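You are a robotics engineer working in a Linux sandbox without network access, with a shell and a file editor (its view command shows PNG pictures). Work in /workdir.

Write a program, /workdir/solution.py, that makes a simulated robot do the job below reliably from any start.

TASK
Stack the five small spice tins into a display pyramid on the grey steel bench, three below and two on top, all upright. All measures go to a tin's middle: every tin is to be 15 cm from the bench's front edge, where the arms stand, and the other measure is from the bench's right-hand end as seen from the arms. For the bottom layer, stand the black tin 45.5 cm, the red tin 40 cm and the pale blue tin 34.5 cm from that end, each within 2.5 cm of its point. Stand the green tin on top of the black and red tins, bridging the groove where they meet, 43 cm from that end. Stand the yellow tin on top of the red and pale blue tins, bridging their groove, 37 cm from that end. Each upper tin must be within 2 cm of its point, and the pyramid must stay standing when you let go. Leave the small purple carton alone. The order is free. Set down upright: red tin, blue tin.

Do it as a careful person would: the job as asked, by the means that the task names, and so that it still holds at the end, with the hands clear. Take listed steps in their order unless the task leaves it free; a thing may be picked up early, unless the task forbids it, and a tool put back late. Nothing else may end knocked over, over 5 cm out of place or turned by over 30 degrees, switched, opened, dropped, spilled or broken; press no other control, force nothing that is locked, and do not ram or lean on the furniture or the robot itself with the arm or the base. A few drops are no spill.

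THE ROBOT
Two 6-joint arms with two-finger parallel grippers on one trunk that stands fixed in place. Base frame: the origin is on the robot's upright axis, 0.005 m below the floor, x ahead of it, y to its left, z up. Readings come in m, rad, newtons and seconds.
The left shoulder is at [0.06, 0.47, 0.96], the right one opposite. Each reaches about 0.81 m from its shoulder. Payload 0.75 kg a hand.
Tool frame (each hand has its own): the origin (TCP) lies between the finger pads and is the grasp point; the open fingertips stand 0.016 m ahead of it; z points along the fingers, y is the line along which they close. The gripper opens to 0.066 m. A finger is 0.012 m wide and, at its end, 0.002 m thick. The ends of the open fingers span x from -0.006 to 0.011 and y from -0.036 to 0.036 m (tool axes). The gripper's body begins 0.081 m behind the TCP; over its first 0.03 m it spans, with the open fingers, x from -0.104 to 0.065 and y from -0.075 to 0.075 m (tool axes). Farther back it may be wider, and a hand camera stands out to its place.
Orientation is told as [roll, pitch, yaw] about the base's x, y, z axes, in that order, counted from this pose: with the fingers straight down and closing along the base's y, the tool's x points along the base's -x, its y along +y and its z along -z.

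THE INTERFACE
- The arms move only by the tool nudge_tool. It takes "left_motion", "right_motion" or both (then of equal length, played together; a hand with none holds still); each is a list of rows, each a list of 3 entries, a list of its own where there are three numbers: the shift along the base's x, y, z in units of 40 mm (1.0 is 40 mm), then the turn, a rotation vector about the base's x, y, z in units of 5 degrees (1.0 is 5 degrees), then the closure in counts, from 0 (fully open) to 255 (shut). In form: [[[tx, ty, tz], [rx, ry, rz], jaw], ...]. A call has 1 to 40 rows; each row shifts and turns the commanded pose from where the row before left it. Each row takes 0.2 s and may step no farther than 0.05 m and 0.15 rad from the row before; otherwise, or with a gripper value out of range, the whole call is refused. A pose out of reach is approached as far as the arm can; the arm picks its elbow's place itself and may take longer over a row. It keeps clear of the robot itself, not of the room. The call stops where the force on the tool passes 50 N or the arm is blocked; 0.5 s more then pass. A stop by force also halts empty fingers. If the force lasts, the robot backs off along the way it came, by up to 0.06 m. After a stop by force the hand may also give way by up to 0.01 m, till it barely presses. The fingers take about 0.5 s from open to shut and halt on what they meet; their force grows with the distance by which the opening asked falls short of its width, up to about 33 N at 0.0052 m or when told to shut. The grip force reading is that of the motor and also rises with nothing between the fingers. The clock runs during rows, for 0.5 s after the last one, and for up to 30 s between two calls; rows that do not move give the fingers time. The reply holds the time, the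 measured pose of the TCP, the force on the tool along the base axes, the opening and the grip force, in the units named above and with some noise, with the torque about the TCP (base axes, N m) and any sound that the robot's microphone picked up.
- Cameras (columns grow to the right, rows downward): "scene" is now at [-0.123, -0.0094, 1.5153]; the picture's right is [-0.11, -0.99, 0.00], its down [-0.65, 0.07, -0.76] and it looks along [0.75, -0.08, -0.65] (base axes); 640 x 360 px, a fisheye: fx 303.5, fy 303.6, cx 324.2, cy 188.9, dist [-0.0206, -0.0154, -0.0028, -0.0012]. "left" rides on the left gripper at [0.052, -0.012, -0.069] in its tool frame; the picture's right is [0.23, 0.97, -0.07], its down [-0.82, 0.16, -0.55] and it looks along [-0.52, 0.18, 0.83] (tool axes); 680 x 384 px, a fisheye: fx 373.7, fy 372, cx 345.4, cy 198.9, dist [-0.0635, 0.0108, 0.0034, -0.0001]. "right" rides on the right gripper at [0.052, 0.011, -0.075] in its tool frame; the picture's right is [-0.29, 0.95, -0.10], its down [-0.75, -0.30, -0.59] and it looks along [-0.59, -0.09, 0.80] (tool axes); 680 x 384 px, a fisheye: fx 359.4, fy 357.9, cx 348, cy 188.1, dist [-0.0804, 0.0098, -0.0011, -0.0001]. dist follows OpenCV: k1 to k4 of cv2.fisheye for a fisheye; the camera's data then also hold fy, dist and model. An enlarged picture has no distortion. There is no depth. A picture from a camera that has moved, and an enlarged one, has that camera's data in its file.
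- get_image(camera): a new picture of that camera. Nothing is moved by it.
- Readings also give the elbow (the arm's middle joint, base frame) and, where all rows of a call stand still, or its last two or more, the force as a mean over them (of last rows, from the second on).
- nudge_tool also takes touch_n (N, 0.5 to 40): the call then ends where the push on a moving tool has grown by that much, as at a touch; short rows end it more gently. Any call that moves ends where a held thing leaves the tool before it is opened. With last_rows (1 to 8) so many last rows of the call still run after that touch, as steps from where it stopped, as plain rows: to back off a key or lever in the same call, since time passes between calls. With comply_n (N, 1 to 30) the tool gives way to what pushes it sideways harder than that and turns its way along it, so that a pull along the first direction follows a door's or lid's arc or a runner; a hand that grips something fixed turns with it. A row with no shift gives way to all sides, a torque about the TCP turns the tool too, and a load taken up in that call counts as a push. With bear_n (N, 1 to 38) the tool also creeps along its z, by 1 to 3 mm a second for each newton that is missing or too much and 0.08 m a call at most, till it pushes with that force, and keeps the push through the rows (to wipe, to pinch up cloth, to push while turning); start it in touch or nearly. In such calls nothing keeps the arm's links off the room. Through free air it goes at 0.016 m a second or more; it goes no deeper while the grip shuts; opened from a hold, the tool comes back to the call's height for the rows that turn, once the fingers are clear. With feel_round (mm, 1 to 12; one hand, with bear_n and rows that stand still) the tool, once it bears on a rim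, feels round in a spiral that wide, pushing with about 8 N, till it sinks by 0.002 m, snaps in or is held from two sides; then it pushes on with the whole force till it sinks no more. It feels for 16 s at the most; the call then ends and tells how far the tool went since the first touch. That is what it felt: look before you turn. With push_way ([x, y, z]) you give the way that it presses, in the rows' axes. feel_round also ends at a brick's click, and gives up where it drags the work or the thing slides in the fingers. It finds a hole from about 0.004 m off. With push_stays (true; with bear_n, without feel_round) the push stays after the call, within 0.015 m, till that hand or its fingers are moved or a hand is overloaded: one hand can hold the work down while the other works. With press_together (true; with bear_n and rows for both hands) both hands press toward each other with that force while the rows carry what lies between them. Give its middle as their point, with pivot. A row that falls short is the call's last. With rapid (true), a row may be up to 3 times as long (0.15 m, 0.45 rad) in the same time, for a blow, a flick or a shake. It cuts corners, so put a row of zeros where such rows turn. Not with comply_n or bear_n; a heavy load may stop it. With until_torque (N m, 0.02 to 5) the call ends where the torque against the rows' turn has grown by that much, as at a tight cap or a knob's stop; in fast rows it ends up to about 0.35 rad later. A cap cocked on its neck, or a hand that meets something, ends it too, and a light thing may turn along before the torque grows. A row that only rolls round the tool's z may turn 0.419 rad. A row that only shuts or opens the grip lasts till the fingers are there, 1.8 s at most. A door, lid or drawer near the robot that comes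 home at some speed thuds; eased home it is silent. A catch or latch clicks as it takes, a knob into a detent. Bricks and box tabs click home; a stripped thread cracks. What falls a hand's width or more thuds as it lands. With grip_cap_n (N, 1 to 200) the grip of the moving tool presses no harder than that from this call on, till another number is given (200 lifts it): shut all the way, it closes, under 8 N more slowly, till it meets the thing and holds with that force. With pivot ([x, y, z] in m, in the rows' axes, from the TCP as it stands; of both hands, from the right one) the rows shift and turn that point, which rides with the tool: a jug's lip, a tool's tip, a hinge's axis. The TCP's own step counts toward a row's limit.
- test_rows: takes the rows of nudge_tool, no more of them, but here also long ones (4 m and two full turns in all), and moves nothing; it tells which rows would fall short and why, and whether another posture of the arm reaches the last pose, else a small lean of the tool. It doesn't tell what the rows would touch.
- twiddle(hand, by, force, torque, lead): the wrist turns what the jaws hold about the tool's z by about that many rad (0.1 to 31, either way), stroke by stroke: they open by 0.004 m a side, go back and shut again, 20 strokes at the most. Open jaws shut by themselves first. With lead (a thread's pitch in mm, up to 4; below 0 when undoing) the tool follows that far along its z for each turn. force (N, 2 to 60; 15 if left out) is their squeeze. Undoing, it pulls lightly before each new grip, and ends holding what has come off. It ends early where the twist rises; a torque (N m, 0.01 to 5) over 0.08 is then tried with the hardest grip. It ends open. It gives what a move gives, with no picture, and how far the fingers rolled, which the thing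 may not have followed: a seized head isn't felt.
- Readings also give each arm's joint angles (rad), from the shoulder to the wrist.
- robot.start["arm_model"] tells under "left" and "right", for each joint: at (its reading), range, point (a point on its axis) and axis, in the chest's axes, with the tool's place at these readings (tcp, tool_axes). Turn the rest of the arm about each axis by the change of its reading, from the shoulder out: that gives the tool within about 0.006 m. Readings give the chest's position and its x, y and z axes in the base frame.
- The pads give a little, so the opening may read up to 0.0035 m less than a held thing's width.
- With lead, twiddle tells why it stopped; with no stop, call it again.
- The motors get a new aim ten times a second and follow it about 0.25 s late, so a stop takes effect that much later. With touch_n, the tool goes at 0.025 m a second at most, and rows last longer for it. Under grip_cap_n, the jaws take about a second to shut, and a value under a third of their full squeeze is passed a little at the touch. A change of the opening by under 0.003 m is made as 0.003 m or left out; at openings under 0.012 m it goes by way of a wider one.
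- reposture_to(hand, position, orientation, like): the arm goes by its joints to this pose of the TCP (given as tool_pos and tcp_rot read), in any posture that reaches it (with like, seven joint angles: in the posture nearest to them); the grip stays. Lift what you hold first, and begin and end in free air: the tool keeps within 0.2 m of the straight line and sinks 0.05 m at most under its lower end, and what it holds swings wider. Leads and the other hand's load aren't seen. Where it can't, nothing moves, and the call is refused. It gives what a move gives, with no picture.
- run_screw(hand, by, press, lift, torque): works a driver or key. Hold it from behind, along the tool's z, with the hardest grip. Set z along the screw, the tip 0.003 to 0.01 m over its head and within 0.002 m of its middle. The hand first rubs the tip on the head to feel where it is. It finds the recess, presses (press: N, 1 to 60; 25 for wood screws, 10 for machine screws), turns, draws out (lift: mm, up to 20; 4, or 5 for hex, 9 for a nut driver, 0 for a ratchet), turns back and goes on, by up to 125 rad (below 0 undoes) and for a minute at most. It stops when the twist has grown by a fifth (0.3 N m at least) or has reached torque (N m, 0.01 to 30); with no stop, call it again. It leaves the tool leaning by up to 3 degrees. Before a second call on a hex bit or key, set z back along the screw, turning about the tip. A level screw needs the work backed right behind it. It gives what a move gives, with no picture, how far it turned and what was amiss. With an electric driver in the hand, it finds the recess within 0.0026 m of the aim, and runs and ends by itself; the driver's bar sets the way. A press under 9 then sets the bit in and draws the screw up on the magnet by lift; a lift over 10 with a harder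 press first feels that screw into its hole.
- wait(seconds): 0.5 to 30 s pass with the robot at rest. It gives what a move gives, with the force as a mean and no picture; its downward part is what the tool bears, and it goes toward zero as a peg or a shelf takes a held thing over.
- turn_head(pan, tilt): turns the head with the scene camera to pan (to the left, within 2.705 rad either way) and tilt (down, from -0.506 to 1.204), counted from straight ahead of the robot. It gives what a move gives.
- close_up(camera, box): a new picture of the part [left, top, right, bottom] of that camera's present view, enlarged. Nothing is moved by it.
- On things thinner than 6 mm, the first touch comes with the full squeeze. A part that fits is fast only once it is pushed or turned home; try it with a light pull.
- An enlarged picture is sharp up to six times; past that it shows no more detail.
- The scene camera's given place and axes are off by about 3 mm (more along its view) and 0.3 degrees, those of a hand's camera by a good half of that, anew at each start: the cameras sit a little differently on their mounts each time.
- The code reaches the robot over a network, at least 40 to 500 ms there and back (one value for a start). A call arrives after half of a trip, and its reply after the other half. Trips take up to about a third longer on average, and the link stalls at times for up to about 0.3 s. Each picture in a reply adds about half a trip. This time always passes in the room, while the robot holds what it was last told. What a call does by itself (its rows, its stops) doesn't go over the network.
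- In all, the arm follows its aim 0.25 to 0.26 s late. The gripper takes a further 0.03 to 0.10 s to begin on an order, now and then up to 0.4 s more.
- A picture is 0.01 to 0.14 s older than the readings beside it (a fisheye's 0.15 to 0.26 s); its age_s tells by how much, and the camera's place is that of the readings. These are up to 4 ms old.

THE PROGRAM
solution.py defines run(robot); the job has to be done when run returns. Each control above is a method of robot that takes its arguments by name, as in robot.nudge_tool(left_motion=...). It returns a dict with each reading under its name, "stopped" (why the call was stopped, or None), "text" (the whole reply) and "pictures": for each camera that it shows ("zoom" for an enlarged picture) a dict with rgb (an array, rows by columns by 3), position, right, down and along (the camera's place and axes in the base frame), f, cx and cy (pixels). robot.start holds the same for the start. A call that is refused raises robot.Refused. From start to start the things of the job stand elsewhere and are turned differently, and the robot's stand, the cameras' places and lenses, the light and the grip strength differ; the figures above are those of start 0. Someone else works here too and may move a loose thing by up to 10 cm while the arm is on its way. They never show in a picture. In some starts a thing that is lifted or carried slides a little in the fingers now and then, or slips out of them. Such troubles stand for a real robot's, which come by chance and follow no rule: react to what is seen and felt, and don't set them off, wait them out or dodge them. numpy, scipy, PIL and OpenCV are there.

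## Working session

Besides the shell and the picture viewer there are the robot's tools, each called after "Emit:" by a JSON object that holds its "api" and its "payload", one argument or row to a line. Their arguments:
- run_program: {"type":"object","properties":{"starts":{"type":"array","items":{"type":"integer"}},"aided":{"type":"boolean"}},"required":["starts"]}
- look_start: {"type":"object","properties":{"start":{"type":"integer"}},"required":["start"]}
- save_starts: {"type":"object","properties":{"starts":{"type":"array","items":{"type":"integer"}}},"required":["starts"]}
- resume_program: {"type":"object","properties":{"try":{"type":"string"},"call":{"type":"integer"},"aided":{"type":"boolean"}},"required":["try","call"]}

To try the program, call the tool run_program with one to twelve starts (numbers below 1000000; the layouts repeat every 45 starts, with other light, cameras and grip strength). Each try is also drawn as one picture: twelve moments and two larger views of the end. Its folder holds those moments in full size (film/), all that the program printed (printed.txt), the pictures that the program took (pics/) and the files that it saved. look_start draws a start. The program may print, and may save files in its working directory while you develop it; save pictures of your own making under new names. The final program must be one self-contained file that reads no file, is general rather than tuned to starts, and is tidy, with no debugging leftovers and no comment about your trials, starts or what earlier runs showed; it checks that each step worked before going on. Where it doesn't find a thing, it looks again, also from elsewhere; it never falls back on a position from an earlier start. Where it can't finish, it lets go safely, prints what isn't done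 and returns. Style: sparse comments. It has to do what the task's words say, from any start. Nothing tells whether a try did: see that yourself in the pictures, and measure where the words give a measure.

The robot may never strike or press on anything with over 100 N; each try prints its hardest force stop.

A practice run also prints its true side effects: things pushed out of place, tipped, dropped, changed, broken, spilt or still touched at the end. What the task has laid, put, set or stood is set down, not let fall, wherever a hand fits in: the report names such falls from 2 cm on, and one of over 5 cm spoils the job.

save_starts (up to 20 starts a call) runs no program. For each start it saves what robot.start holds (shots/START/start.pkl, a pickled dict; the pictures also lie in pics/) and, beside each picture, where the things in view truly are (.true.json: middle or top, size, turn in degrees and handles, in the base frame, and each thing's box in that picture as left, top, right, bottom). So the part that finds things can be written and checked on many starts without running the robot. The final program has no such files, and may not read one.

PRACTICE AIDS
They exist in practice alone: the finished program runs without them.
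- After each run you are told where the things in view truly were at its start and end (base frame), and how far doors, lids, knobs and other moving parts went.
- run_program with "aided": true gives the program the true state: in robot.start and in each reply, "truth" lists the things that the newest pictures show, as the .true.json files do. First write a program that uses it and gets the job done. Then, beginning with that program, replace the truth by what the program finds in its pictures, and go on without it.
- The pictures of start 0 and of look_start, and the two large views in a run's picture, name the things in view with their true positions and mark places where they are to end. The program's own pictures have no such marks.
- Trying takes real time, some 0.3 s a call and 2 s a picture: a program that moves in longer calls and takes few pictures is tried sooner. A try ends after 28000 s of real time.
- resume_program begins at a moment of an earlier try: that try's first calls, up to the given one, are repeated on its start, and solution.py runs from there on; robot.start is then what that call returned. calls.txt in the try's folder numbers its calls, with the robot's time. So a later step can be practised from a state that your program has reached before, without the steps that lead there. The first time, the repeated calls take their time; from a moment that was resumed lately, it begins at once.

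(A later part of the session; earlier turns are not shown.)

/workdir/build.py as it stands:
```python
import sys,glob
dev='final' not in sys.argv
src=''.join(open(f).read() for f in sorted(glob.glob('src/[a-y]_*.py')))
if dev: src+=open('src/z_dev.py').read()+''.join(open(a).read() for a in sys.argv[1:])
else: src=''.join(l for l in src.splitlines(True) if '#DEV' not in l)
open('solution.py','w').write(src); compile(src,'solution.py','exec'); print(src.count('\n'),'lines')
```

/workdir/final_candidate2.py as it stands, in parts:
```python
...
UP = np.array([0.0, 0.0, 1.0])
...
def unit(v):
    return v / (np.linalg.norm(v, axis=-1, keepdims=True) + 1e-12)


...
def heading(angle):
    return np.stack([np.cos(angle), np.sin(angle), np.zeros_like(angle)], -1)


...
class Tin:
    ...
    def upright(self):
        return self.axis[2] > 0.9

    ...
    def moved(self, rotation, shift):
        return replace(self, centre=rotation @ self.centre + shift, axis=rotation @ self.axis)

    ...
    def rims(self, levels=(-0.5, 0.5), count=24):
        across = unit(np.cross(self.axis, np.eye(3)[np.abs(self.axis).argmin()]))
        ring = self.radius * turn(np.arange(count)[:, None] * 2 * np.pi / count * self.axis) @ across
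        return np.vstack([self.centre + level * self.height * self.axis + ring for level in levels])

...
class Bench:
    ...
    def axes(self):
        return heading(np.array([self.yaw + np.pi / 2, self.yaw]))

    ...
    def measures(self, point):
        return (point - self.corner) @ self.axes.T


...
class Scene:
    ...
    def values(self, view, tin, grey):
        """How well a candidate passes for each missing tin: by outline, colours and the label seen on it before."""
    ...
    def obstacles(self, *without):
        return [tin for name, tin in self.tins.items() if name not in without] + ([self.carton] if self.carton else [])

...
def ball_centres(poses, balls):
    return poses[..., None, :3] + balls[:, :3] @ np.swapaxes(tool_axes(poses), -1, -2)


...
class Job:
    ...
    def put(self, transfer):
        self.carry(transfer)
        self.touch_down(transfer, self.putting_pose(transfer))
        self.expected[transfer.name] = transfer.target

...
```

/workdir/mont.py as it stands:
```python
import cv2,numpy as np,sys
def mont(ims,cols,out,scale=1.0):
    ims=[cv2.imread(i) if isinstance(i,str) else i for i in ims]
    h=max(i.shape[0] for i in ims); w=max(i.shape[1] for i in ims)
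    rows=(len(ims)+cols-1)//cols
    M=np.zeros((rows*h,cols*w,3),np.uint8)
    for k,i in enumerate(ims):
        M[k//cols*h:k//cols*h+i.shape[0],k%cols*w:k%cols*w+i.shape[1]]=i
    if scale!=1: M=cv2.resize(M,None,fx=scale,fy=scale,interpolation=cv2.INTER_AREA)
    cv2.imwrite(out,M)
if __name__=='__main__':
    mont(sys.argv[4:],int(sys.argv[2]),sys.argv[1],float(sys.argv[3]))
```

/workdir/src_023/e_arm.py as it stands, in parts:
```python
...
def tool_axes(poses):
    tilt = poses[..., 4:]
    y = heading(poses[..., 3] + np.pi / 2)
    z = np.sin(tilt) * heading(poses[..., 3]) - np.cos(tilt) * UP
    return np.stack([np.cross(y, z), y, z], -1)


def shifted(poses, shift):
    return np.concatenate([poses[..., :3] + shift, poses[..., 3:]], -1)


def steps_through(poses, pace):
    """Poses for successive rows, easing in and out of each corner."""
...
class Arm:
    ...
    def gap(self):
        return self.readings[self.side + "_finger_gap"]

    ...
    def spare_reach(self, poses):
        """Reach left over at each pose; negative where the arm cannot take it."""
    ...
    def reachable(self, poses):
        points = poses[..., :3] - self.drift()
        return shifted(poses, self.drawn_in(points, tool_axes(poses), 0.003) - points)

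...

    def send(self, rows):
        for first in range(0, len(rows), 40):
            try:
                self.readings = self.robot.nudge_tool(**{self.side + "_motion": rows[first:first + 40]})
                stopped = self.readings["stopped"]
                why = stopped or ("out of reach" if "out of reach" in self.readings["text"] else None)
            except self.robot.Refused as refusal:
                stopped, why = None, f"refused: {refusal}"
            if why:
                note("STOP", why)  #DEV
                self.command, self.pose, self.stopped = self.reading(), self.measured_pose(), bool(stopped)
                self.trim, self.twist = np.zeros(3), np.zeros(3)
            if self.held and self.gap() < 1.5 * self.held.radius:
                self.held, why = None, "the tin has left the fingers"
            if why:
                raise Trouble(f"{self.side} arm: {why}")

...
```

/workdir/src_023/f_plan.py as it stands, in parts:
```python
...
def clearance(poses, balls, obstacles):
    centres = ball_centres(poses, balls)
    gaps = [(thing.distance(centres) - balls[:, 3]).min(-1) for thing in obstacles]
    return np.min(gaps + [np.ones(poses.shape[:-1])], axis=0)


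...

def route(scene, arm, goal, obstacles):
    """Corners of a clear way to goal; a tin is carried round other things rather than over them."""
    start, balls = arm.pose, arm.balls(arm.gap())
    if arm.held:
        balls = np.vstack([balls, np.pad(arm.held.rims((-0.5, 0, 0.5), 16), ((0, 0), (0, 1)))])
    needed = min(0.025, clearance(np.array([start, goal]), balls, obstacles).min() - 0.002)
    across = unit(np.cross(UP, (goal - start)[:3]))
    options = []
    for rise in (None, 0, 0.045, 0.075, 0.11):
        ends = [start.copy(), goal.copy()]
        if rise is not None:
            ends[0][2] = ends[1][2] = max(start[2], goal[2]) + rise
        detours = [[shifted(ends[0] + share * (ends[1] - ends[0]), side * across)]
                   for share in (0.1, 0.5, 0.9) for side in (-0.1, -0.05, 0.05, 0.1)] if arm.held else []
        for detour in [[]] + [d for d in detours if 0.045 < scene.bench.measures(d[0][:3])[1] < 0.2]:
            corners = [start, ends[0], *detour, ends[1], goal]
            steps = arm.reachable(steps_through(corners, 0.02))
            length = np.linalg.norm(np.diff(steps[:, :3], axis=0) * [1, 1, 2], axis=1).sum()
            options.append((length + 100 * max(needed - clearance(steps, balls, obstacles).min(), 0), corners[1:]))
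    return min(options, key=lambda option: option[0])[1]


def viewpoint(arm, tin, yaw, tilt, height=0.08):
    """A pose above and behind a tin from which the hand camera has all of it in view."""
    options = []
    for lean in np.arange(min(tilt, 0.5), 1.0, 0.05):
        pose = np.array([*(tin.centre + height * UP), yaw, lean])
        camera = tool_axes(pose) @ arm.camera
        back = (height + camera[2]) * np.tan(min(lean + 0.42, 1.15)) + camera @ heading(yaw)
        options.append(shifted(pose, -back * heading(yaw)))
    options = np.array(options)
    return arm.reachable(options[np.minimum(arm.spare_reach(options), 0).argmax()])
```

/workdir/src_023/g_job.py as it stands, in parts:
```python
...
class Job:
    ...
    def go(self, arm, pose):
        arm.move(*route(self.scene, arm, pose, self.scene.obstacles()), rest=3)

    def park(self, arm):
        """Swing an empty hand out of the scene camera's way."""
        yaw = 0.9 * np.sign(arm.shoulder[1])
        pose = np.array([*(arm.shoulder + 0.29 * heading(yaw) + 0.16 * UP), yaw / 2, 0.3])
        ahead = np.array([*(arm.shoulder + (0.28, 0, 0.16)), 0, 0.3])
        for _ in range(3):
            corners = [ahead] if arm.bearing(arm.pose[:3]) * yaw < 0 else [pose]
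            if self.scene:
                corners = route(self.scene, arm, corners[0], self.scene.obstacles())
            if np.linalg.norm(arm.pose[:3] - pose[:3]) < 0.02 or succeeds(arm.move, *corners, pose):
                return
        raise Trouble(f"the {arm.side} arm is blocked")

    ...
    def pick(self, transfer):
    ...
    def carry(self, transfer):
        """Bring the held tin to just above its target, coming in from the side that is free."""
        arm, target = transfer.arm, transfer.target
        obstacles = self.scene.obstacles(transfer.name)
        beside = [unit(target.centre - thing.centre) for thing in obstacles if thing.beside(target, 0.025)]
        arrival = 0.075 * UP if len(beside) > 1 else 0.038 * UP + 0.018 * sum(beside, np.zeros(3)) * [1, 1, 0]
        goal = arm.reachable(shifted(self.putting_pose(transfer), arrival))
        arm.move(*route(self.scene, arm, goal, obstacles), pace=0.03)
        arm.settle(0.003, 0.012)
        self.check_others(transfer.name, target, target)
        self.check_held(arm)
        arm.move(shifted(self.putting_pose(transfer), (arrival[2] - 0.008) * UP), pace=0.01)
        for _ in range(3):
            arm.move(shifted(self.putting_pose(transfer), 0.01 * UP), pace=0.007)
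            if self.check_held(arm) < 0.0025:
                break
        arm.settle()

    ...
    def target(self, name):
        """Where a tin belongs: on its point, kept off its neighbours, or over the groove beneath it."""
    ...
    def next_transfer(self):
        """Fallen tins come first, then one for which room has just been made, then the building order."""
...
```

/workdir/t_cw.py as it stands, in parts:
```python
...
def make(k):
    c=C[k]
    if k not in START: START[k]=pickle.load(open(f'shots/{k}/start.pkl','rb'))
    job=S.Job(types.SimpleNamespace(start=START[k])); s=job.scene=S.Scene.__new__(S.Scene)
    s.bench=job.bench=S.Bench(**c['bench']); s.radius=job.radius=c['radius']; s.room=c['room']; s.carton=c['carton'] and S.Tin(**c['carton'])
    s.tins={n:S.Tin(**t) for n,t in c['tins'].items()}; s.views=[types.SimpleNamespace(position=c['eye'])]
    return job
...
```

View /workdir/v/drop.png

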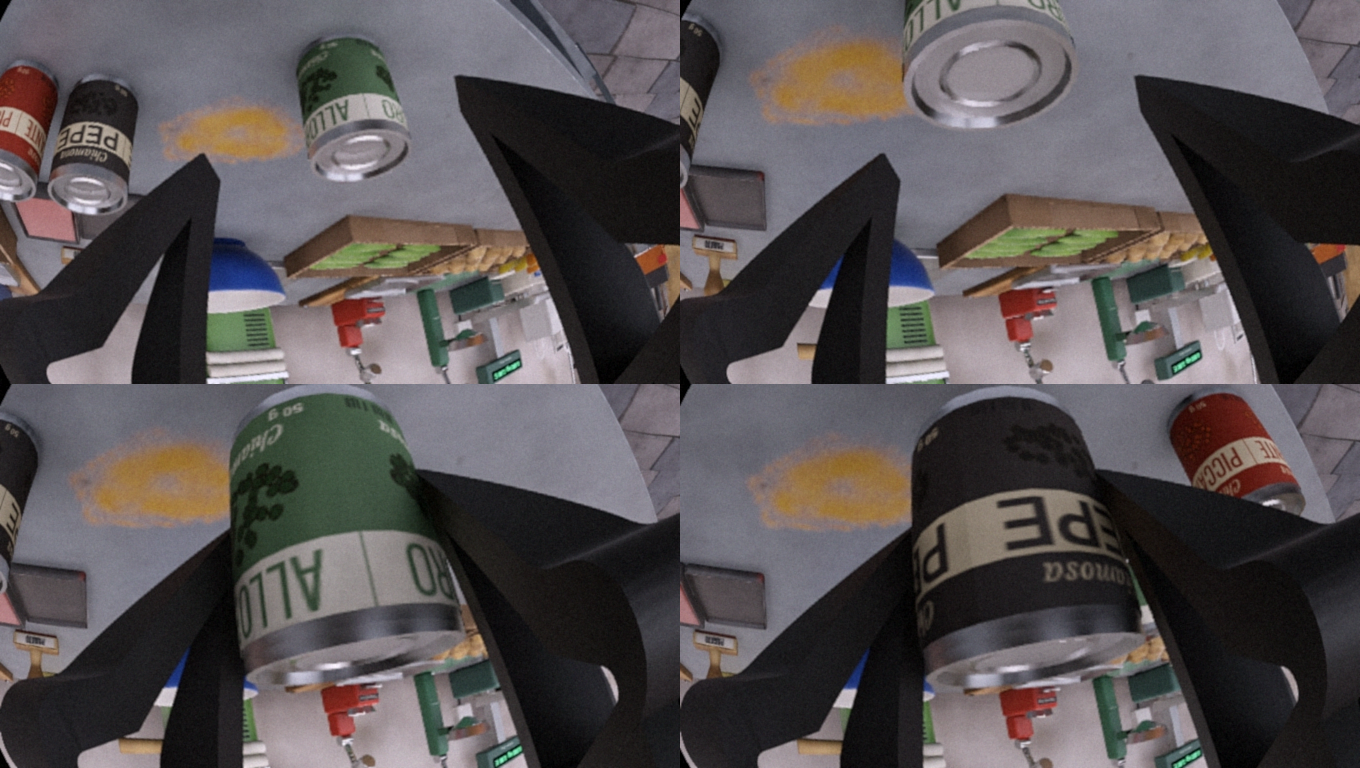

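```bash
cd /workdir && grep -l "left the fingers" runs/*/printed.txt | tr '\n' ' '; echo; for f in $(grep -l "left the fingers" runs/*/notes.txt); do echo $f; n=$(grep -n "left the fingers" $f | head -3 | cut -d: -f1); for k in $n; do head -$k $f | grep PLAN | tail -1 | cut -c1-110; sed -n "$((k-3)),$((k+2))p" $f | sed -E 's/ lag .* F \[[^]]*\]//' | cut -c1-170; done; done | head -60
```

```text
runs/013_start14/printed.txt runs/013_start43/printed.txt runs/015_start20/printed.txt runs/018_start28/printed.txt runs/022_start2078/printed.txt runs/024_start75948/printed.txt 
runs/015_start20/notes.txt
102 PLAN blue right to [250. 110.] [0. 0. 1.] pick [149. -40.] put [-2. 50.] cost 9.1 cpu 22
117     r [ 463. -267.  969.] [149. -40.] miss [0.  0.5 1.4] [0.474, -0.265, 0.919] 90
119     r [ 463. -267.  924.] [149. -40.] miss [ 0.5 -0.2  2.2] [0.474, -0.265, 0.919] 90
123 STOP stopped in row 6 (right hand): the held thing left the tool; the commanded pose is now the measured one
123 TROUBLE right arm: the tin has left the fingers
127     r [ 462. -268. 1030.] [149. -40.] miss [-0.4 -0.7  2.2] [0.465, -0.277, 0.919] 90
137     r [ 240. -697. 1120.] [-26.  17.] miss [-1.9  4.8 11.1] [0.465, -0.277, 0.919] 90
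runs/018_start28/notes.txt
248 PLAN red right to [400. 150.] [0. 0. 1.] pick [30. 35.] put [111.  35.] cost 6.9 cpu 53
280     r [480.  24. 988.] [30. 35.] miss [ 1.5 -0.3 -5. ] [0.48, 0.017, 0.972] 0
280 FIT held red 0.77 moved [-0.8 -0.   0.6] [ 0.4 -0.6  0. ] vs truth [-0.4  5.9 22.4]
283 STOP stopped in row 1 (right hand): the held thing left the tool; the commanded pose is now the measured one
283 TROUBLE right arm: the tin has left the fingers
287     r [ 482.   24. 1054.] [30. 35.] miss [0.4 0.2 6.6] [0.479, 0.017, 0.934] 0
294     r [ 240. -697. 1120.] [-26.  17.] miss [-2.7  5.7 18.2] [0.479, 0.017, 0.934] 0
```

```bash
cd /workdir && p=runs/024_start75948/pics; ls $p | grep zoom.png | sort -n | awk -F_ '$1>=80 && $1<=110' | tr '\n' ' '; a=$(ls $p | grep zoom.png | sort -n | awk -F_ '$1>=80 && $1<=87' | sed -n 2p); b=$(ls $p | grep zoom.png | sort -n | awk -F_ '$1>=99 && $1<=110' | sed -n 2p); python3 mont.py v/drop2.png 2 0.9 $p/$a $p/$b $p/280_zoom.png $p/303_zoom.png
```

```text
082_zoom.png 083_zoom.png 084_zoom.png 085_zoom.png 090_zoom.png 091_zoom.png 105_zoom.png 106_zoom.png 107_zoom.png 108_zoom.png 
```

View /workdir/v/drop2.png

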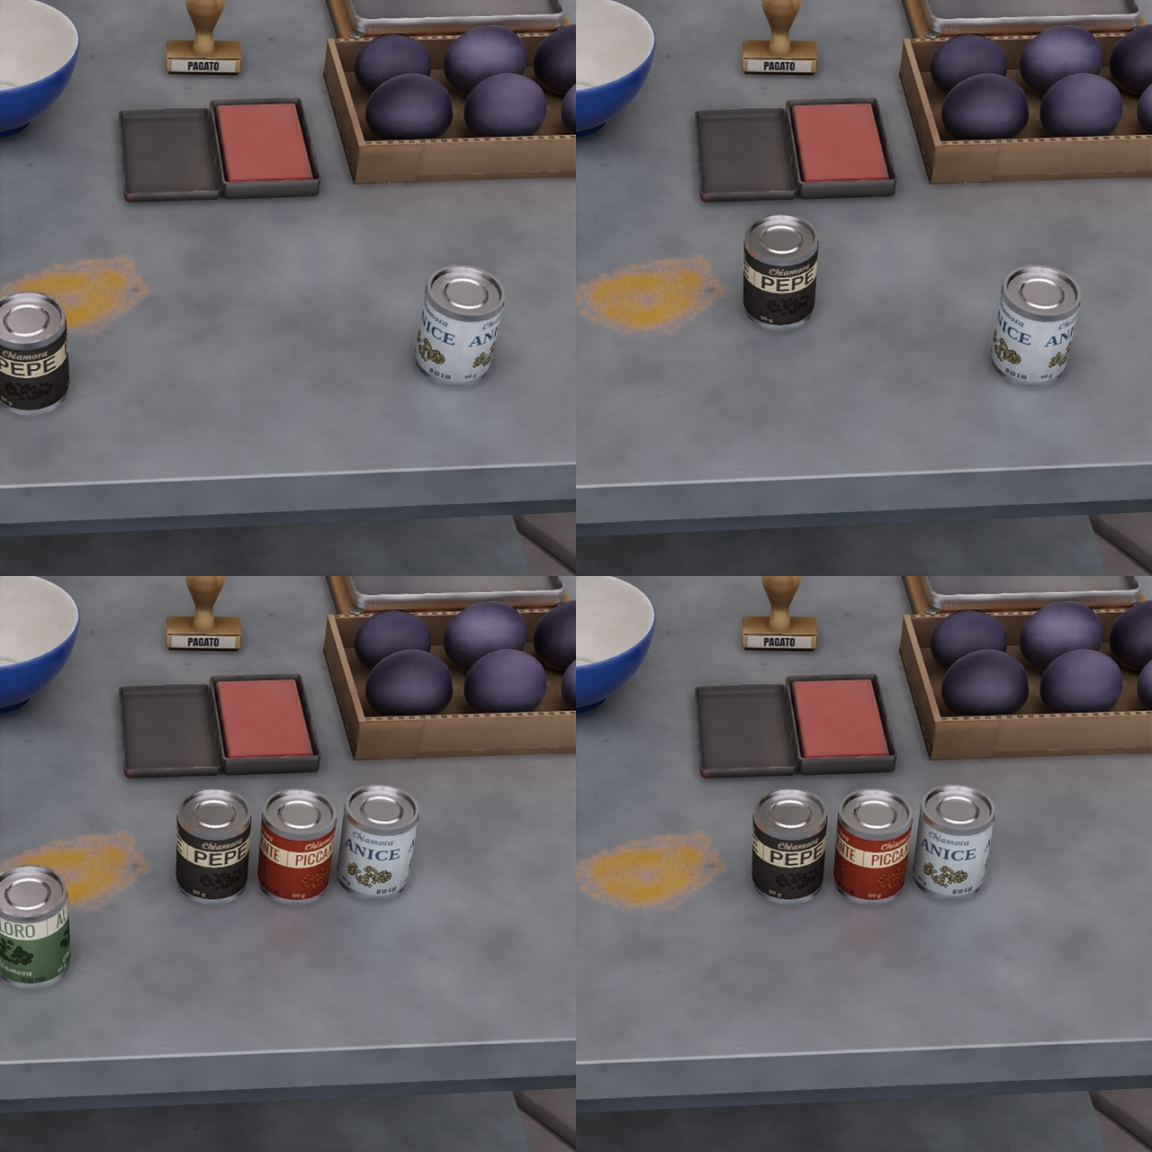

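```bash
cd /workdir && cat > x_drop.py <<'EOF'
import numpy as np
LEGS = @LEGS@
def run(robot):
    rows = []
    for d, pace in LEGS:
        d = np.array(d, float); n = int(np.ceil(1.4 * np.linalg.norm(d) / pace))
        s = np.linspace(0, 1, n + 1); s = 0.3 * s + 0.35 * (1 - np.cos(np.pi * s))
        rows += [[(d * k / 0.04).tolist(), [0, 0, 0], 255] for k in np.diff(s)]
    p0 = np.array(robot.wait(seconds=1.5)["right_tool_pos"])
    for k in range(0, len(rows), 40):
        r = robot.nudge_tool(right_motion=rows[k:k + 40])
        print(len(rows), (r["stopped"] or "")[:60], (np.array(r["right_tool_pos"]) - p0).round(3), r["right_tool_pos"], r["right_finger_gap"])
        if r["stopped"]:
            break
    for _ in range(4):
        r = robot.get_image(camera="scene")
        print([(t["centre"], t.get("tilt")) for t in r["truth"] if t["name"] == "bay leaf tin"], end=" ")
        robot.wait(seconds=0.5)
EOF
sed 's/@LEGS@/[((0,0,.055),.03),((.065,-.17,0),.03)]/' x_drop.py > solution.py
```

```text
(no output)
```

Emit:
{"api": "resume_program", "payload": {
  "try": "024_start75948",
  "call": 258,
  "aided": true
}}

```text
start 75948: the program ran to its end; ended at 458 s after 10 calls; force stops 0; side effects: alloro tipped; alloro was dropped, not set down; bay leaf tin was let fall 11 cm into its place; picture: runs/025_start75948/film.png
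truly, at the start (base frame, m): pepper tin middle [0.506, 0.225, 0.933], turned -169.0 degrees; chilli powder tin middle [0.454, 0.109, 0.933], turned -94.0 degrees; aniseed tin middle [0.486, -0.269, 0.933], turned 79.0 degrees; bay leaf tin middle [0.602, 0.202, 0.933], turned -103.0 degrees; pine nut tin middle [0.54, 0.311, 0.933], turned -92.0 degrees; yeast carton middle [0.528, 0.472, 0.932], turned -52.0 degrees; orange half middle [0.745, 0.678, 0.931], turned 123.0 degrees; orange half middle [0.748, 0.761, 0.931], turned 116.0 degrees
truly, at the end (base frame, m): pepper tin middle [0.554, -0.122, 0.933], turned 158.0 degrees; packing bench corner top [0.544, -0.31, 0.902], turned -92.0 degrees; chilli powder tin middle [0.548, -0.176, 0.933], turned -56.0 degrees; aniseed tin middle [0.547, -0.23, 0.933], turned 125.0 degrees; bay leaf tin middle [0.45, 0.054, 0.926], turned -119.0 degrees; pine nut tin middle [0.54, 0.311, 0.933], turned -92.0 degrees; ink pad middle [0.721, -0.147, 0.91], turned -2.0 degrees; cereal bowl middle [0.793, 0.023, 0.936], turned -75.0 degrees; pea pod middle [0.728, 0.19, 0.918], turned -86.0 degrees; pea pod middle [0.753, 0.189, 0.918], turned -95.0 degrees; pea pod middle [0.779, 0.188, 0.918], turned -91.0 degrees; pea tray middle [0.757, 0.242, 0.917], turned -92.0 degrees; pea pod middle [0.806, 0.187, 0.918], turned -89.0 degrees; pea pod middle [0.706, 0.296, 0.918], turned -90.0 degrees; rubber stamp middle [0.849, -0.154, 0.941], turned -97.0 degrees; yeast carton middle [0.528, 0.472, 0.932], turned -52.0 degrees
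12 stopped in row 6 (right hand): the held thing left the tool; [ 0.004 -0.009  0.068] [0.4896, -0.0135, 1.052] 0.0
[([0.448, 0.051, 0.926], 90)] [([0.45, 0.054, 0.926], 90)] [([0.45, 0.054, 0.926], 90)] [([0.45, 0.054, 0.926], 90)]
```

```bash
cd /workdir && sed 's/@LEGS@/[((-.015,-.13,0),.03),((0,0,.045),.02),((.075,-.02,0),.02)]/' x_drop.py > solution.py
```

```text
(no output)
```

Emit:
{"api": "resume_program", "payload": {
  "try": "024_start75948",
  "call": 258,
  "aided": true
}}

```text
start 75948: the program ran to its end; ended at 458 s after 10 calls; force stops 0; side effects: the hand isn't clear of alloro; picture: runs/026_start75948/film.png
truly, at the start (base frame, m): pepper tin middle [0.506, 0.225, 0.933], turned -169.0 degrees; chilli powder tin middle [0.454, 0.109, 0.933], turned -94.0 degrees; aniseed tin middle [0.486, -0.269, 0.933], turned 79.0 degrees; bay leaf tin middle [0.602, 0.202, 0.933], turned -103.0 degrees; pine nut tin middle [0.54, 0.311, 0.933], turned -92.0 degrees; yeast carton middle [0.528, 0.472, 0.932], turned -52.0 degrees; orange half middle [0.745, 0.678, 0.931], turned 123.0 degrees; orange half middle [0.748, 0.761, 0.931], turned 116.0 degrees
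truly, at the end (base frame, m): pepper tin middle [0.554, -0.122, 0.933], turned 158.0 degrees; packing bench corner top [0.544, -0.31, 0.902], turned -92.0 degrees; chilli powder tin middle [0.548, -0.176, 0.933], turned -56.0 degrees; aniseed tin middle [0.547, -0.23, 0.933], turned 125.0 degrees; bay leaf tin middle [0.472, -0.118, 0.933], turned -87.0 degrees; pine nut tin middle [0.54, 0.311, 0.933], turned -92.0 degrees; ink pad middle [0.721, -0.147, 0.91], turned -2.0 degrees; plum middle [0.718, -0.293, 0.937], turned -60.0 degrees; plum middle [0.714, -0.366, 0.936], turned -56.0 degrees; plum middle [0.783, -0.296, 0.935], turned -15.0 degrees; cereal bowl middle [0.793, 0.023, 0.936], turned -75.0 degrees; ripe plum tray middle [0.747, -0.368, 0.92], turned -92.0 degrees; rubber stamp middle [0.849, -0.154, 0.941], turned -97.0 degrees; plum middle [0.779, -0.369, 0.937], turned -62.0 degrees; yeast carton middle [0.528, 0.472, 0.932], turned -52.0 degrees; pea pod middle [0.728, 0.19, 0.918], turned -86.0 degrees
17 stopped in row 9 (right hand): the held thing left the tool; [-0.016 -0.128  0.009] [0.47, -0.1325, 0.9939] 0.0
[([0.472, -0.118, 0.933], 0)] [([0.472, -0.118, 0.933], 0)] [([0.472, -0.118, 0.933], 0)] [([0.472, -0.118, 0.933], 0)]
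```

```bash
cd /workdir && export OMP_NUM_THREADS=1 && python3 - <<'EOF'
def sub(f,a,b,n=1):
    s=open(f).read(); assert s.count(a)==n,(f,a,s.count(a)); open(f,'w').write(s.replace(a,b))
f='src/f_plan.py'
sub(f,'''def route(scene, arm, goal, obstacles):
    """Corners of a clear way to goal; a tin is carried round other things rather than over them."""
    start, balls = arm.pose, arm.balls(arm.gap())
    if arm.held:
        balls = np.vstack([balls, np.pad(arm.held.rims((-0.5, 0, 0.5), 16), ((0, 0), (0, 1)))])
''','''def route(scene, arm, start, goal, obstacles):
    """Corners of a clear way to goal; a tin is carried round other things rather than over them."""
    balls = arm.balls_with_load()
''')
sub(f,'''def viewpoint(''','''def low_route(scene, arm, goal, obstacles):
    """Climb as late as possible: a tin that slips out low above the bench stays upright."""
    start = arm.pose
    if goal[2] - start[2] < 0.02:
        return route(scene, arm, start, goal, obstacles)
    ways = heading(scene.bench.yaw + np.radians(np.arange(90, 271, 15)))
    stops = np.array([shifted(goal, distance * way + (start[2] - goal[2]) * UP)
                      for distance in (0.07, 0.08, 0.09, 0.105) for way in ways])
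    stops = stops[(clearance(stops, arm.balls_with_load(), obstacles) > 0.027) & (arm.spare_reach(stops) > 0.015)]
    stop = min((start, *stops), key=lambda p: np.linalg.norm((p - start)[:2]) + 2 * np.linalg.norm((goal - p)[:2]))
    return route(scene, arm, start, stop, obstacles) + route(scene, arm, stop, goal, obstacles)


def viewpoint(''')
sub('src/e_arm.py','''    def send(self, rows):''','''    def balls_with_load(self):
        load = [(*point, 0) for point in self.held.rims((-0.5, 0, 0.5), 16)] if self.held else []
        return np.array([*self.balls(self.gap()), *load])

    def send(self, rows):''')
f='src/g_job.py'
sub(f,'route(self.scene, arm, pose, self','route(self.scene, arm, arm.pose, pose, self')
sub(f,'route(self.scene, arm, corners[0], self','route(self.scene, arm, arm.pose, corners[0], self')
sub(f,'*route(self.scene, arm, goal, obstacles)','*low_route(self.scene, arm, goal, obstacles)')
EOF
python3 build.py final; cat > t_low.py <<'EOF'
from t_cw import *
R=[]
for k in C:
    job=make(k)
    for _ in range(14):
        t=job.next_transfer()
        if not t: break
        a=t.arm
        if t.target.centre[2]>job.bench.corner[2]+.06:
            src=job.scene.tins[t.name]; ax=S.tool_axes(t.pick); a.held=src.moved(ax.T,-ax.T@t.pick[:3]); a.gap=lambda:.045
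            a.pose=a.reachable(S.shifted(t.pick,.045*S.UP)); goal=a.reachable(S.shifted(t.put,.038*S.UP)); obs=job.scene.obstacles(t.name); row=[]
            for cs in (S.route(job.scene,a,a.pose,goal,obs),S.low_route(job.scene,a,goal,obs)):
                st=S.steps_through([a.pose,*cs],.03); fine=a.reachable(S.steps_through([a.pose,*cs],.005)); hi=fine[1:,2]>a.pose[2]+.015
                row+=[len(st),(st[:,2]>a.pose[2]+.015).sum(),1000*np.linalg.norm(np.diff(fine[:,:2],axis=0),axis=1)[hi].sum(),1000*S.clearance(fine,a.balls_with_load(),obs).min(),1000*job.bench.measures(fine[:,:3])[:,1].min(),1000*(fine[:,2].max()-a.pose[2]),1000*a.spare_reach(fine).min()]
            R.append(row); a.held=None
        job.scene.tins[t.name]=t.target
R=np.array(R); np.set_printoptions(suppress=True,linewidth=200)
print(len(R),'rows, high rows, high way, clearance, from front, rise, spare'); print(R.mean(0).round()); print(R.min(0).round()); print(R.max(0).round())
EOF
python3 t_low.py
```

```text
1415 lines
82 rows, high rows, high way, clearance, from front, rise, spare
[ 15.  11. 208.  23.  72.  53.  19.  19.  13. 186.  21.  82.  60.  13.]
[10.  8. 96.  9. 46. 51.  3. 10.  6. 92.  7. 48. 51.  3.]
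[ 21.  15. 313.  38. 150.  56.  36.  31.  25. 393.  38. 150.  75.  54.]
```

```bash
cd /workdir && export OMP_NUM_THREADS=1 && python3 - <<'EOF'
s=open('t_low.py').read()
s=s.replace("R.append(row);","""
            if len(sys.argv)>1 and len(R)<12:
                B=a.balls_with_load(); p=S.shifted(goal,-.08*job.bench.axes[1]+(a.pose[2]-goal[2])*S.UP); g=np.min([o.distance(S.ball_centres(p,B))-B[:,3] for o in obs],0)
                u=[tuple((np.r_[job.bench.measures(c[:3]),c[2]-a.pose[2]]*1000).round().astype(int).tolist()) for c in [a.pose,*cs]]
                print(t.name,np.degrees(t.put[3:]).round(),list(dict.fromkeys(u)),'front',g.argmin(),round(g.min()*1000))
            R.append(row);""").replace("            \n","")
open('t_low.py','w').write(s)
EOF
python3 t_low.py v | cut -c1-200 | head -12
```

```text
green [26. 40.] [(600, 80, 0), (530, 123, 0), (530, 123, 55), (429, 150, 55)] front 40 36
yellow [71. 50.] [(650, 80, 0), (650, 80, 75), (392, 73, 75), (392, 73, 0), (333, 98, 28), (371, 150, 55)] front 14 32
green [23. 55.] [(687, 139, 0), (530, 123, 0), (530, 123, 52), (429, 150, 52)] front 40 38
yellow [78. 25.] [(575, 80, 0), (575, 80, 75), (392, 73, 75), (392, 73, 0), (333, 99, 26), (371, 150, 52)] front 10 34
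green [38. 35.] [(550, 80, 0), (520, 97, 0), (520, 97, 51), (429, 150, 51)] front 8 37
yellow [73. 30.] [(525, 80, 0), (525, 80, 75), (392, 73, 75), (392, 73, 0), (333, 98, 26), (371, 150, 51)] front 10 35
green [33. 30.] [(550, 80, 0), (520, 98, 0), (520, 98, 54), (429, 150, 54)] front 8 35
yellow [69. 30.] [(550, 80, 0), (550, 80, 75), (392, 73, 75), (392, 73, 0), (333, 98, 27), (371, 150, 54)] front 14 33
green [37. 40.] [(525, 80, 0), (520, 98, 0), (520, 98, 52), (429, 150, 52)] front 8 36
yellow [63. 35.] [(525, 55, 0), (392, 73, 0), (333, 98, 26), (371, 150, 52)] front 10 34
green [38. 25.] [(550, 80, 0), (520, 98, 0), (520, 98, 52), (429, 150, 52)] front 8 35
yellow [74. 25.] [(550, 80, 0), (550, 80, 75), (392, 73, 75), (392, 73, 0), (333, 98, 26), (371, 150, 52)] front 14 34
```

```bash
cd /workdir && export OMP_NUM_THREADS=1 && cp src_023/*.py src/ && python3 - <<'EOF'
f='src/f_plan.py'; s=open(f).read()
a=s.index('def route(');b=s.index('def viewpoint(')
s=s[:a]+'''def route(scene, arm, goal, obstacles):
    """Corners of a clear way to goal; a tin is kept low, where it lands on its foot if it slips out."""
    def detours(a, b):
        across = unit(np.cross(UP, (b - a)[:3]))
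        corners = [shifted(a + share * (b - a), side * across)
                   for share in (0.1, 0.5, 0.9) for side in (-0.1, -0.05, -0.025, 0.025, 0.05, 0.1) if arm.held]
        return [[]] + [[corner] for corner in corners if over_bench(corner)]

    def over_bench(pose):
        return 0.045 < scene.bench.measures(pose[:3])[1] < 0.2

    def cost(corners):
        steps = arm.reachable(steps_through([start, *corners], 0.02))
        lengths = np.linalg.norm(np.diff(steps[:, :3], axis=0) * [1, 1, 2], axis=1)
        risks = 1 + bool(arm.held) * (steps[1:, 2] - start[2]).clip(0) / 0.03
        return lengths @ risks + 300 * max(needed - clearance(steps, balls, obstacles).min(), 0)

    start, balls = arm.pose, arm.balls(arm.gap())
    if arm.held:
        balls = np.vstack([balls, np.pad(arm.held.rims((-0.5, 0, 0.5), 16), ((0, 0), (0, 1)))])
    needed = min(0.025, clearance(np.array([start, goal]), balls, obstacles).min() - 0.002)
    ways = []
    for rise in (None, 0, 0.045, 0.075, 0.11):
        ends = [start.copy(), goal.copy()]
        if rise is not None:
            ends[0][2] = ends[1][2] = max(start[2], goal[2]) + rise
        ways += [[ends[0], *detour, ends[1], goal] for detour in detours(*ends)]
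    if arm.held and goal[2] > start[2] + 0.02:
        for distance, angle in product((0.08, 0.095, 0.11), np.radians(np.arange(105, 256, 15))):
            high = np.r_[goal[:3] + distance * heading(scene.bench.yaw + angle), (start + goal)[3:] / 2]
            low = np.r_[high[:2], start[2:]]
            if over_bench(low) and clearance(low, balls, obstacles) > needed and arm.spare_reach(low) > 0.01:
                ways += [[*detour, low, high, goal] for detour in detours(start, low)]
    return min(ways, key=cost)


'''+s[b:]
open(f,'w').write(s)
EOF
python3 build.py final; cat > t_low.py <<'EOF'
from t_cw import *
import final_candidate2 as O
R={0:[],1:[]}
for k in C:
    job=make(k)
    for _ in range(14):
        t=job.next_transfer()
        if not t: break
        a=t.arm; up=int(t.target.centre[2]>job.bench.corner[2]+.06)
        src=job.scene.tins[t.name]; ax=S.tool_axes(t.pick); a.held=src.moved(ax.T,-ax.T@t.pick[:3]); a.gap=lambda:.045; obs=job.scene.obstacles(t.name)
        beside=[S.unit(t.target.centre-o.centre) for o in obs if o.beside(t.target,.025)]
        arr=.075*S.UP if len(beside)>1 else .038*S.UP+.018*sum(beside,np.zeros(3))*[1,1,0]
        a.pose=a.reachable(S.shifted(t.pick,.045*S.UP)); goal=a.reachable(S.shifted(t.put,arr)); row=[]
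        for M in (O,S):
            t0=time.process_time(); cs=M.route(job.scene,a,goal,obs); t0=time.process_time()-t0
            st=S.steps_through([a.pose,*cs],.03); fine=a.reachable(S.steps_through([a.pose,*cs],.005)); hi=fine[1:,2]>a.pose[2]+.015
            row+=[len(st),(st[:,2]>a.pose[2]+.015).sum(),1000*np.linalg.norm(np.diff(fine[:,:2],axis=0),axis=1)[hi].sum(),1000*S.clearance(fine,np.vstack([a.balls(.045),np.pad(a.held.rims((-.5,0,.5),16),((0,0),(0,1)))]),obs).min().clip(0,.05),1000*job.bench.measures(fine[:,:3])[:,1].min(),1000*(fine[:,2].max()-a.pose[2]),1000*a.spare_reach(fine).min(),1000*t0]
        if up and len(R[1])<8: print(t.name,list(dict.fromkeys(tuple((np.r_[job.bench.measures(c[:3]),c[2]-a.pose[2]]*1000).round().astype(int).tolist()) for c in [a.pose,*cs])))
        R[up].append(row); a.held=None
        job.scene.tins[t.name]=t.target
np.set_printoptions(suppress=True,linewidth=200); print('old | new: rows, high rows, high way, clearance, from front, rise, spare, ms')
for r in R.values(): r=np.array(r); print(len(r)); print(r.mean(0).round()); print(r.min(0).round()); print(r.max(0).round())
EOF
python3 t_low.py | cut -c1-200
```

```text
1414 lines
green [(600, 80, 0), (496, 83, 0), (496, 83, 55), (429, 150, 55)]
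yellow [(650, 80, 0), (513, 51, 0), (374, 73, 0), (374, 73, 55), (353, 150, 55)]
green [(687, 139, 0), (557, 120, 26), (429, 150, 52)]
yellow [(575, 80, 0), (475, 51, 0), (374, 73, 0), (374, 73, 52), (353, 150, 52)]
green [(550, 80, 0), (511, 102, 0), (511, 102, 51), (429, 150, 51)]
yellow [(525, 80, 0), (451, 51, 0), (374, 73, 0), (374, 73, 51), (353, 150, 51)]
green [(550, 80, 0), (496, 83, 0), (496, 83, 54), (429, 150, 54)]
yellow [(550, 80, 0), (463, 51, 0), (374, 73, 0), (374, 73, 54), (353, 150, 54)]
old | new: rows, high rows, high way, clearance, from front, rise, spare, ms
207
[13.  3. 42. 35. 71.  8. 36. 42. 13.  3. 42. 35. 71.  8. 36. 67.]
[ 3.  0.  0. 15. 17.  0.  3. 29.  3.  0.  0. 15. 17.  0.  3. 48.]
[ 23.  19. 343.  50. 110.  45. 136.  60.  23.  19. 343.  50. 110.  45. 136.  86.]
82
[ 15.  12. 215.  32.  71.  53.  19.  40.  16.   7. 102.  27.  72.  53.  13. 293.]
[   10.     8.    96.    25.    45.    51.     3.    33.    10.     6.    80.    24.    47.    51. -1000.    76.]
[ 21.  15. 322.  38. 150.  56.  36.  48.  24.  12. 222.  38. 150.  56.  54. 401.]
```

```bash
cd /workdir && export OMP_NUM_THREADS=1 && python3 - <<'EOF'
def sub(f,a,b,n=1):
    s=open(f).read(); assert s.count(a)==n,(f,a,s.count(a)); open(f,'w').write(s.replace(a,b))
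sub('t_low.py',"if up and len(R[1])<8: print(t.name,","if row[12]<42 or row[14]<0: print(k,t.name,a.side,np.degrees([t.pick[3:],t.put[3:]]).round().tolist(),round(row[12]),round(row[14]),")
EOF
python3 t_low.py | cut -c1-200 | head -12
```

```text
1 red right [[54.0, 25.0], [66.0, 25.0]] 41 3 [(555, 41, 0), (555, 41, 45), (382, 150, 45), (382, 150, -7)]
27 red right [[50.0, 20.0], [70.0, 20.0]] 39 44 [(561, 39, 0), (374, 96, -6), (382, 150, -7)]
23 red right [[54.0, 25.0], [73.0, 25.0]] 31 32 [(599, 31, 0), (380, 94, 0), (382, 150, 0), (382, 150, -7)]
17 yellow right [[50.0, 60.0], [76.0, 60.0]] 53 -1000 [(686, 124, 0), (409, 53, 0), (374, 73, 0), (374, 73, 52), (353, 150, 52)]
13 red right [[54.0, 25.0], [78.0, 25.0]] 17 47 [(492, 17, 0), (374, 121, -6), (382, 150, -7)]
old | new: rows, high rows, high way, clearance, from front, rise, spare, ms
207
[13.  3. 42. 35. 71.  8. 36. 41. 13.  3. 42. 35. 71.  8. 36. 66.]
[ 3.  0.  0. 15. 17.  0.  3. 29.  3.  0.  0. 15. 17.  0.  3. 47.]
[ 23.  19. 343.  50. 110.  45. 136.  62.  23.  19. 343.  50. 110.  45. 136.  86.]
82
[ 15.  12. 215.  32.  71.  53.  19.  39.  16.   7. 102.  27.  72.  53.  13. 288.]
```

```bash
cd /workdir && export OMP_NUM_THREADS=1 && python3 - <<'EOF'
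f='src/f_plan.py'; s=open(f).read()
a='''        return lengths @ risks + 300 * max(needed - clearance(steps, balls, obstacles).min(), 0)
'''
b='''        awkward = (arm.spare_reach(steps) < 0).any()
        return lengths @ risks + awkward + 300 * max(needed - clearance(steps, balls, obstacles).min(), 0)
'''
if a in s: open(f,'w').write(s.replace(a,b))
EOF
sed -n '/^def route/,/^def viewpoint/p' src/f_plan.py; python3 build.py final; python3 t_low.py | cut -c1-200 | tail -14
```

```text
def route(scene, arm, goal, obstacles):
    """Corners of a clear way to goal; a tin is kept low, where it lands on its foot if it slips out."""
    def detours(a, b):
        across = unit(np.cross(UP, (b - a)[:3]))
        corners = [shifted(a + share * (b - a), side * across)
                   for share in (0.1, 0.5, 0.9) for side in (-0.1, -0.05, -0.025, 0.025, 0.05, 0.1) if arm.held]
        return [[]] + [[corner] for corner in corners if over_bench(corner)]

    def over_bench(pose):
        return 0.045 < scene.bench.measures(pose[:3])[1] < 0.2

    def cost(corners):
        steps = arm.reachable(steps_through([start, *corners], 0.02))
        lengths = np.linalg.norm(np.diff(steps[:, :3], axis=0) * [1, 1, 2], axis=1)
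        risks = 1 + bool(arm.held) * (steps[1:, 2] - start[2]).clip(0) / 0.03
        awkward = (arm.spare_reach(steps) < 0).any()
        return lengths @ risks + awkward + 300 * max(needed - clearance(steps, balls, obstacles).min(), 0)

    start, balls = arm.pose, arm.balls(arm.gap())
    if arm.held:
        balls = np.vstack([balls, np.pad(arm.held.rims((-0.5, 0, 0.5), 16), ((0, 0), (0, 1)))])
    needed = min(0.025, clearance(np.array([start, goal]), balls, obstacles).min() - 0.002)
    ways = []
    for rise in (None, 0, 0.045, 0.075, 0.11):
        ends = [start.copy(), goal.copy()]
        if rise is not None:
            ends[0][2] = ends[1][2] = max(start[2], goal[2]) + rise
        ways += [[ends[0], *detour, ends[1], goal] for detour in detours(*ends)]
    if arm.held and goal[2] > start[2] + 0.02:
        for distance, angle in product((0.08, 0.095, 0.11), np.radians(np.arange(105, 256, 15))):
            high = np.r_[goal[:3] + distance * heading(scene.bench.yaw + angle), (start + goal)[3:] / 2]
            low = np.r_[high[:2], start[2:]]
            if over_bench(low) and clearance(low, balls, obstacles) > needed and arm.spare_reach(low) > 0.01:
                ways += [[*detour, low, high, goal] for detour in detours(start, low)]
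    return min(ways, key=cost)


def viewpoint(arm, tin, yaw, tilt, height=0.08):
1415 lines
1 red right [[54.0, 25.0], [66.0, 25.0]] 41 3 [(555, 41, 0), (555, 41, 45), (382, 150, 45), (382, 150, -7)]
27 red right [[50.0, 20.0], [70.0, 20.0]] 39 44 [(561, 39, 0), (374, 96, -6), (382, 150, -7)]
23 red right [[54.0, 25.0], [73.0, 25.0]] 31 32 [(599, 31, 0), (380, 94, 0), (382, 150, 0), (382, 150, -7)]
13 red right [[54.0, 25.0], [78.0, 25.0]] 17 47 [(492, 17, 0), (374, 121, -6), (382, 150, -7)]
old | new: rows, high rows, high way, clearance, from front, rise, spare, ms
207
[13.  3. 42. 35. 71.  8. 36. 40. 13.  3. 42. 35. 71.  8. 36. 94.]
[ 3.  0.  0. 15. 17.  0.  3. 29.  3.  0.  0. 15. 17.  0.  3. 67.]
[ 23.  19. 343.  50. 110.  45. 136.  56.  23.  19. 343.  50. 110.  45. 136. 118.]
82
[ 15.  12. 215.  32.  71.  53.  19.  39.  16.   7. 105.  27.  72.  53.  25. 398.]
[10.  8. 96. 25. 45. 51.  3. 32. 10.  6. 80. 24. 47. 51.  3. 99.]
[ 21.  15. 322.  38. 150.  56.  36.  45.  23.  15. 322.  38. 150.  56.  54. 526.]
```

```bash
cd /workdir && python3 build.py
```

```text
1491 lines
```

Emit:
{"api": "run_program", "payload": {
  "starts": [75948,7,10,29],
  "aided": true
}}

```text
start 75948: the program ran to its end; ended at 640 s after 373 calls; force stops 0; side effects: none; picture: runs/027_start75948/film.png
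truly, at the start (base frame, m): pepper tin middle [0.506, 0.225, 0.933], turned -169.0 degrees; chilli powder tin middle [0.454, 0.109, 0.933], turned -94.0 degrees; aniseed tin middle [0.486, -0.269, 0.933], turned 79.0 degrees; bay leaf tin middle [0.602, 0.202, 0.933], turned -103.0 degrees; pine nut tin middle [0.54, 0.311, 0.933], turned -92.0 degrees; yeast carton middle [0.528, 0.472, 0.932], turned -52.0 degrees; orange half middle [0.745, 0.678, 0.931], turned 123.0 degrees; orange half middle [0.748, 0.761, 0.931], turned 116.0 degrees
truly, at the end (base frame, m): pepper tin middle [0.556, -0.121, 0.933], turned 136.0 degrees; packing bench corner top [0.544, -0.31, 0.902], turned -92.0 degrees; chilli powder tin middle [0.547, -0.174, 0.933], turned -55.0 degrees; aniseed tin middle [0.551, -0.228, 0.933], turned 118.0 degrees; bay leaf tin middle [0.553, -0.146, 0.993], turned -159.0 degrees; pine nut tin middle [0.548, -0.2, 0.993], turned -75.0 degrees; yeast carton middle [0.528, 0.472, 0.932], turned -52.0 degrees
Trouble: the green tin has slid too far for a safe grip
Trouble: the yellow tin has slid too far for a safe grip
The pyramid stands. Off their points by: black 4 mm, red 4 mm, blue 5 mm, green 1 mm, yellow 7 mm

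start 7: the program ran to its end; ended at 506 s after 234 calls; force stops 0; side effects: none; picture: runs/027_start7/film.png
truly, at the start (base frame, m): pepper tin middle [0.453, 0.095, 0.937], turned 162.0 degrees; packing bench corner top [0.557, -0.255, 0.907], turned -89.0 degrees; chilli powder tin middle [0.42, -0.028, 0.937], turned -89.0 degrees; aniseed tin middle [0.471, -0.296, 0.937], turned 102.0 degrees; bay leaf tin middle [0.548, 0.065, 0.937], turned 94.0 degrees; pine nut tin middle [0.486, 0.174, 0.937], turned -89.0 degrees; yeast carton middle [0.473, 0.318, 0.937], turned -40.0 degrees
truly, at the end (base frame, m): pepper tin middle [0.555, -0.065, 0.937], turned 145.0 degrees; packing bench corner top [0.557, -0.255, 0.907], turned -89.0 degrees; chilli powder tin middle [0.553, -0.117, 0.937], turned -63.0 degrees; aniseed tin middle [0.556, -0.174, 0.937], turned 147.0 degrees; bay leaf tin middle [0.557, -0.09, 0.996], turned 83.0 degrees; pine nut tin middle [0.557, -0.148, 0.996], turned -76.0 degrees; broccoli rabe bunch middle [0.116, -1.063, 1.05], turned -69.0 degrees; broccoli rabe bunch middle [0.13, -1.091, 0.985], turned 116.0 degrees; broccoli rabe bunch middle [-0.024, -1.034, 1.066], turned -82.0 degrees
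The pyramid stands. Off their points by: black 1 mm, red 4 mm, blue 2 mm, green 1 mm, yellow 3 mm

start 10: the program ran to its end; ended at 496 s after 269 calls; force stops 0; side effects: none; picture: runs/027_start10/film.png
truly, at the start (base frame, m): pepper tin middle [0.466, 0.021, 0.923], turned -88.0 degrees; packing bench corner top [0.545, -0.251, 0.893], turned -88.0 degrees; chilli powder tin middle [0.454, -0.074, 0.923], turned -180.0 degrees; aniseed tin middle [0.462, -0.275, 0.923], turned -100.0 degrees; bay leaf tin middle [0.575, 0.045, 0.923], turned -88.0 degrees; pine nut tin middle [0.504, 0.09, 0.923], turned 83.0 degrees; walnut middle [0.672, 0.637, 0.916], turned 16.0 degrees; orange half middle [0.672, 0.748, 0.922], turned 128.0 degrees; walnut middle [0.674, 0.587, 0.916], turned -178.0 degrees; walnut middle [0.675, 0.538, 0.918], turned -79.0 degrees; orange half middle [0.669, 0.832, 0.922], turned 120.0 degrees; walnut middle [0.715, 0.639, 0.916], turned 16.0 degrees; walnut middle [0.717, 0.589, 0.916], turned 16.0 degrees; walnut middle [0.677, 0.488, 0.916], turned 179.0 degrees; walnut tray middle [0.718, 0.565, 0.908], turned -88.0 degrees; walnut middle [0.719, 0.539, 0.916], turned -174.0 degrees
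truly, at the end (base frame, m): pepper tin middle [0.54, -0.06, 0.923], turned -118.0 degrees; packing bench corner top [0.545, -0.251, 0.893], turned -88.0 degrees; chilli powder tin middle [0.543, -0.114, 0.923], turned -149.0 degrees; aniseed tin middle [0.546, -0.172, 0.923], turned -59.0 degrees; bay leaf tin middle [0.543, -0.085, 0.983], turned -94.0 degrees; pine nut tin middle [0.545, -0.14, 0.983], turned 95.0 degrees; broccoli rabe bunch middle [0.115, -1.065, 1.036], turned -68.0 degrees; broccoli rabe bunch middle [0.129, -1.094, 0.971], turned 117.0 degrees; broccoli rabe bunch middle [-0.026, -1.038, 1.052], turned -81.0 degrees
The pyramid stands. Off their points by: black 3 mm, red 4 mm, blue 2 mm, green 3 mm, yellow 8 mm

start 29: the program ran to its end; ended at 415 s after 231 calls; force stops 0; side effects: none; picture: runs/027_start29/film.png
truly, at the start (base frame, m): pepper tin middle [0.46, 0.165, 0.92], turned -89.0 degrees; packing bench corner top [0.535, -0.185, 0.891], turned -89.0 degrees; chilli powder tin middle [0.473, 0.102, 0.92], turned -93.0 degrees; aniseed tin middle [0.468, -0.211, 0.92], turned -172.0 degrees; bay leaf tin middle [0.587, 0.174, 0.92], turned -15.0 degrees; pine nut tin middle [0.507, 0.295, 0.92], turned -88.0 degrees; yeast carton middle [0.475, 0.44, 0.92], turned -144.0 degrees; ink pad middle [0.677, 0.003, 0.899], turned -13.0 degrees
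truly, at the end (base frame, m): pepper tin middle [0.535, 0.001, 0.92], turned -67.0 degrees; packing bench corner top [0.535, -0.185, 0.891], turned -89.0 degrees; chilli powder tin middle [0.533, -0.051, 0.92], turned -65.0 degrees; aniseed tin middle [0.537, -0.104, 0.92], turned -127.0 degrees; bay leaf tin middle [0.536, -0.026, 0.979], turned -11.0 degrees; pine nut tin middle [0.538, -0.08, 0.979], turned -55.0 degrees; broccoli rabe bunch middle [0.09, -0.99, 1.034], turned -69.0 degrees; broccoli rabe bunch middle [0.104, -1.019, 0.969], turned 116.0 degrees; broccoli rabe bunch middle [-0.05, -0.961, 1.049], turned -82.0 degrees; yeast carton middle [0.475, 0.44, 0.92], turned -144.0 degrees; broccoli rabe bunch middle [-0.076, -0.977, 0.977], turned 66.0 degrees
The pyramid stands. Off their points by: black 3 mm, red 2 mm, blue 2 mm, green 5 mm, yellow 2 mm
```

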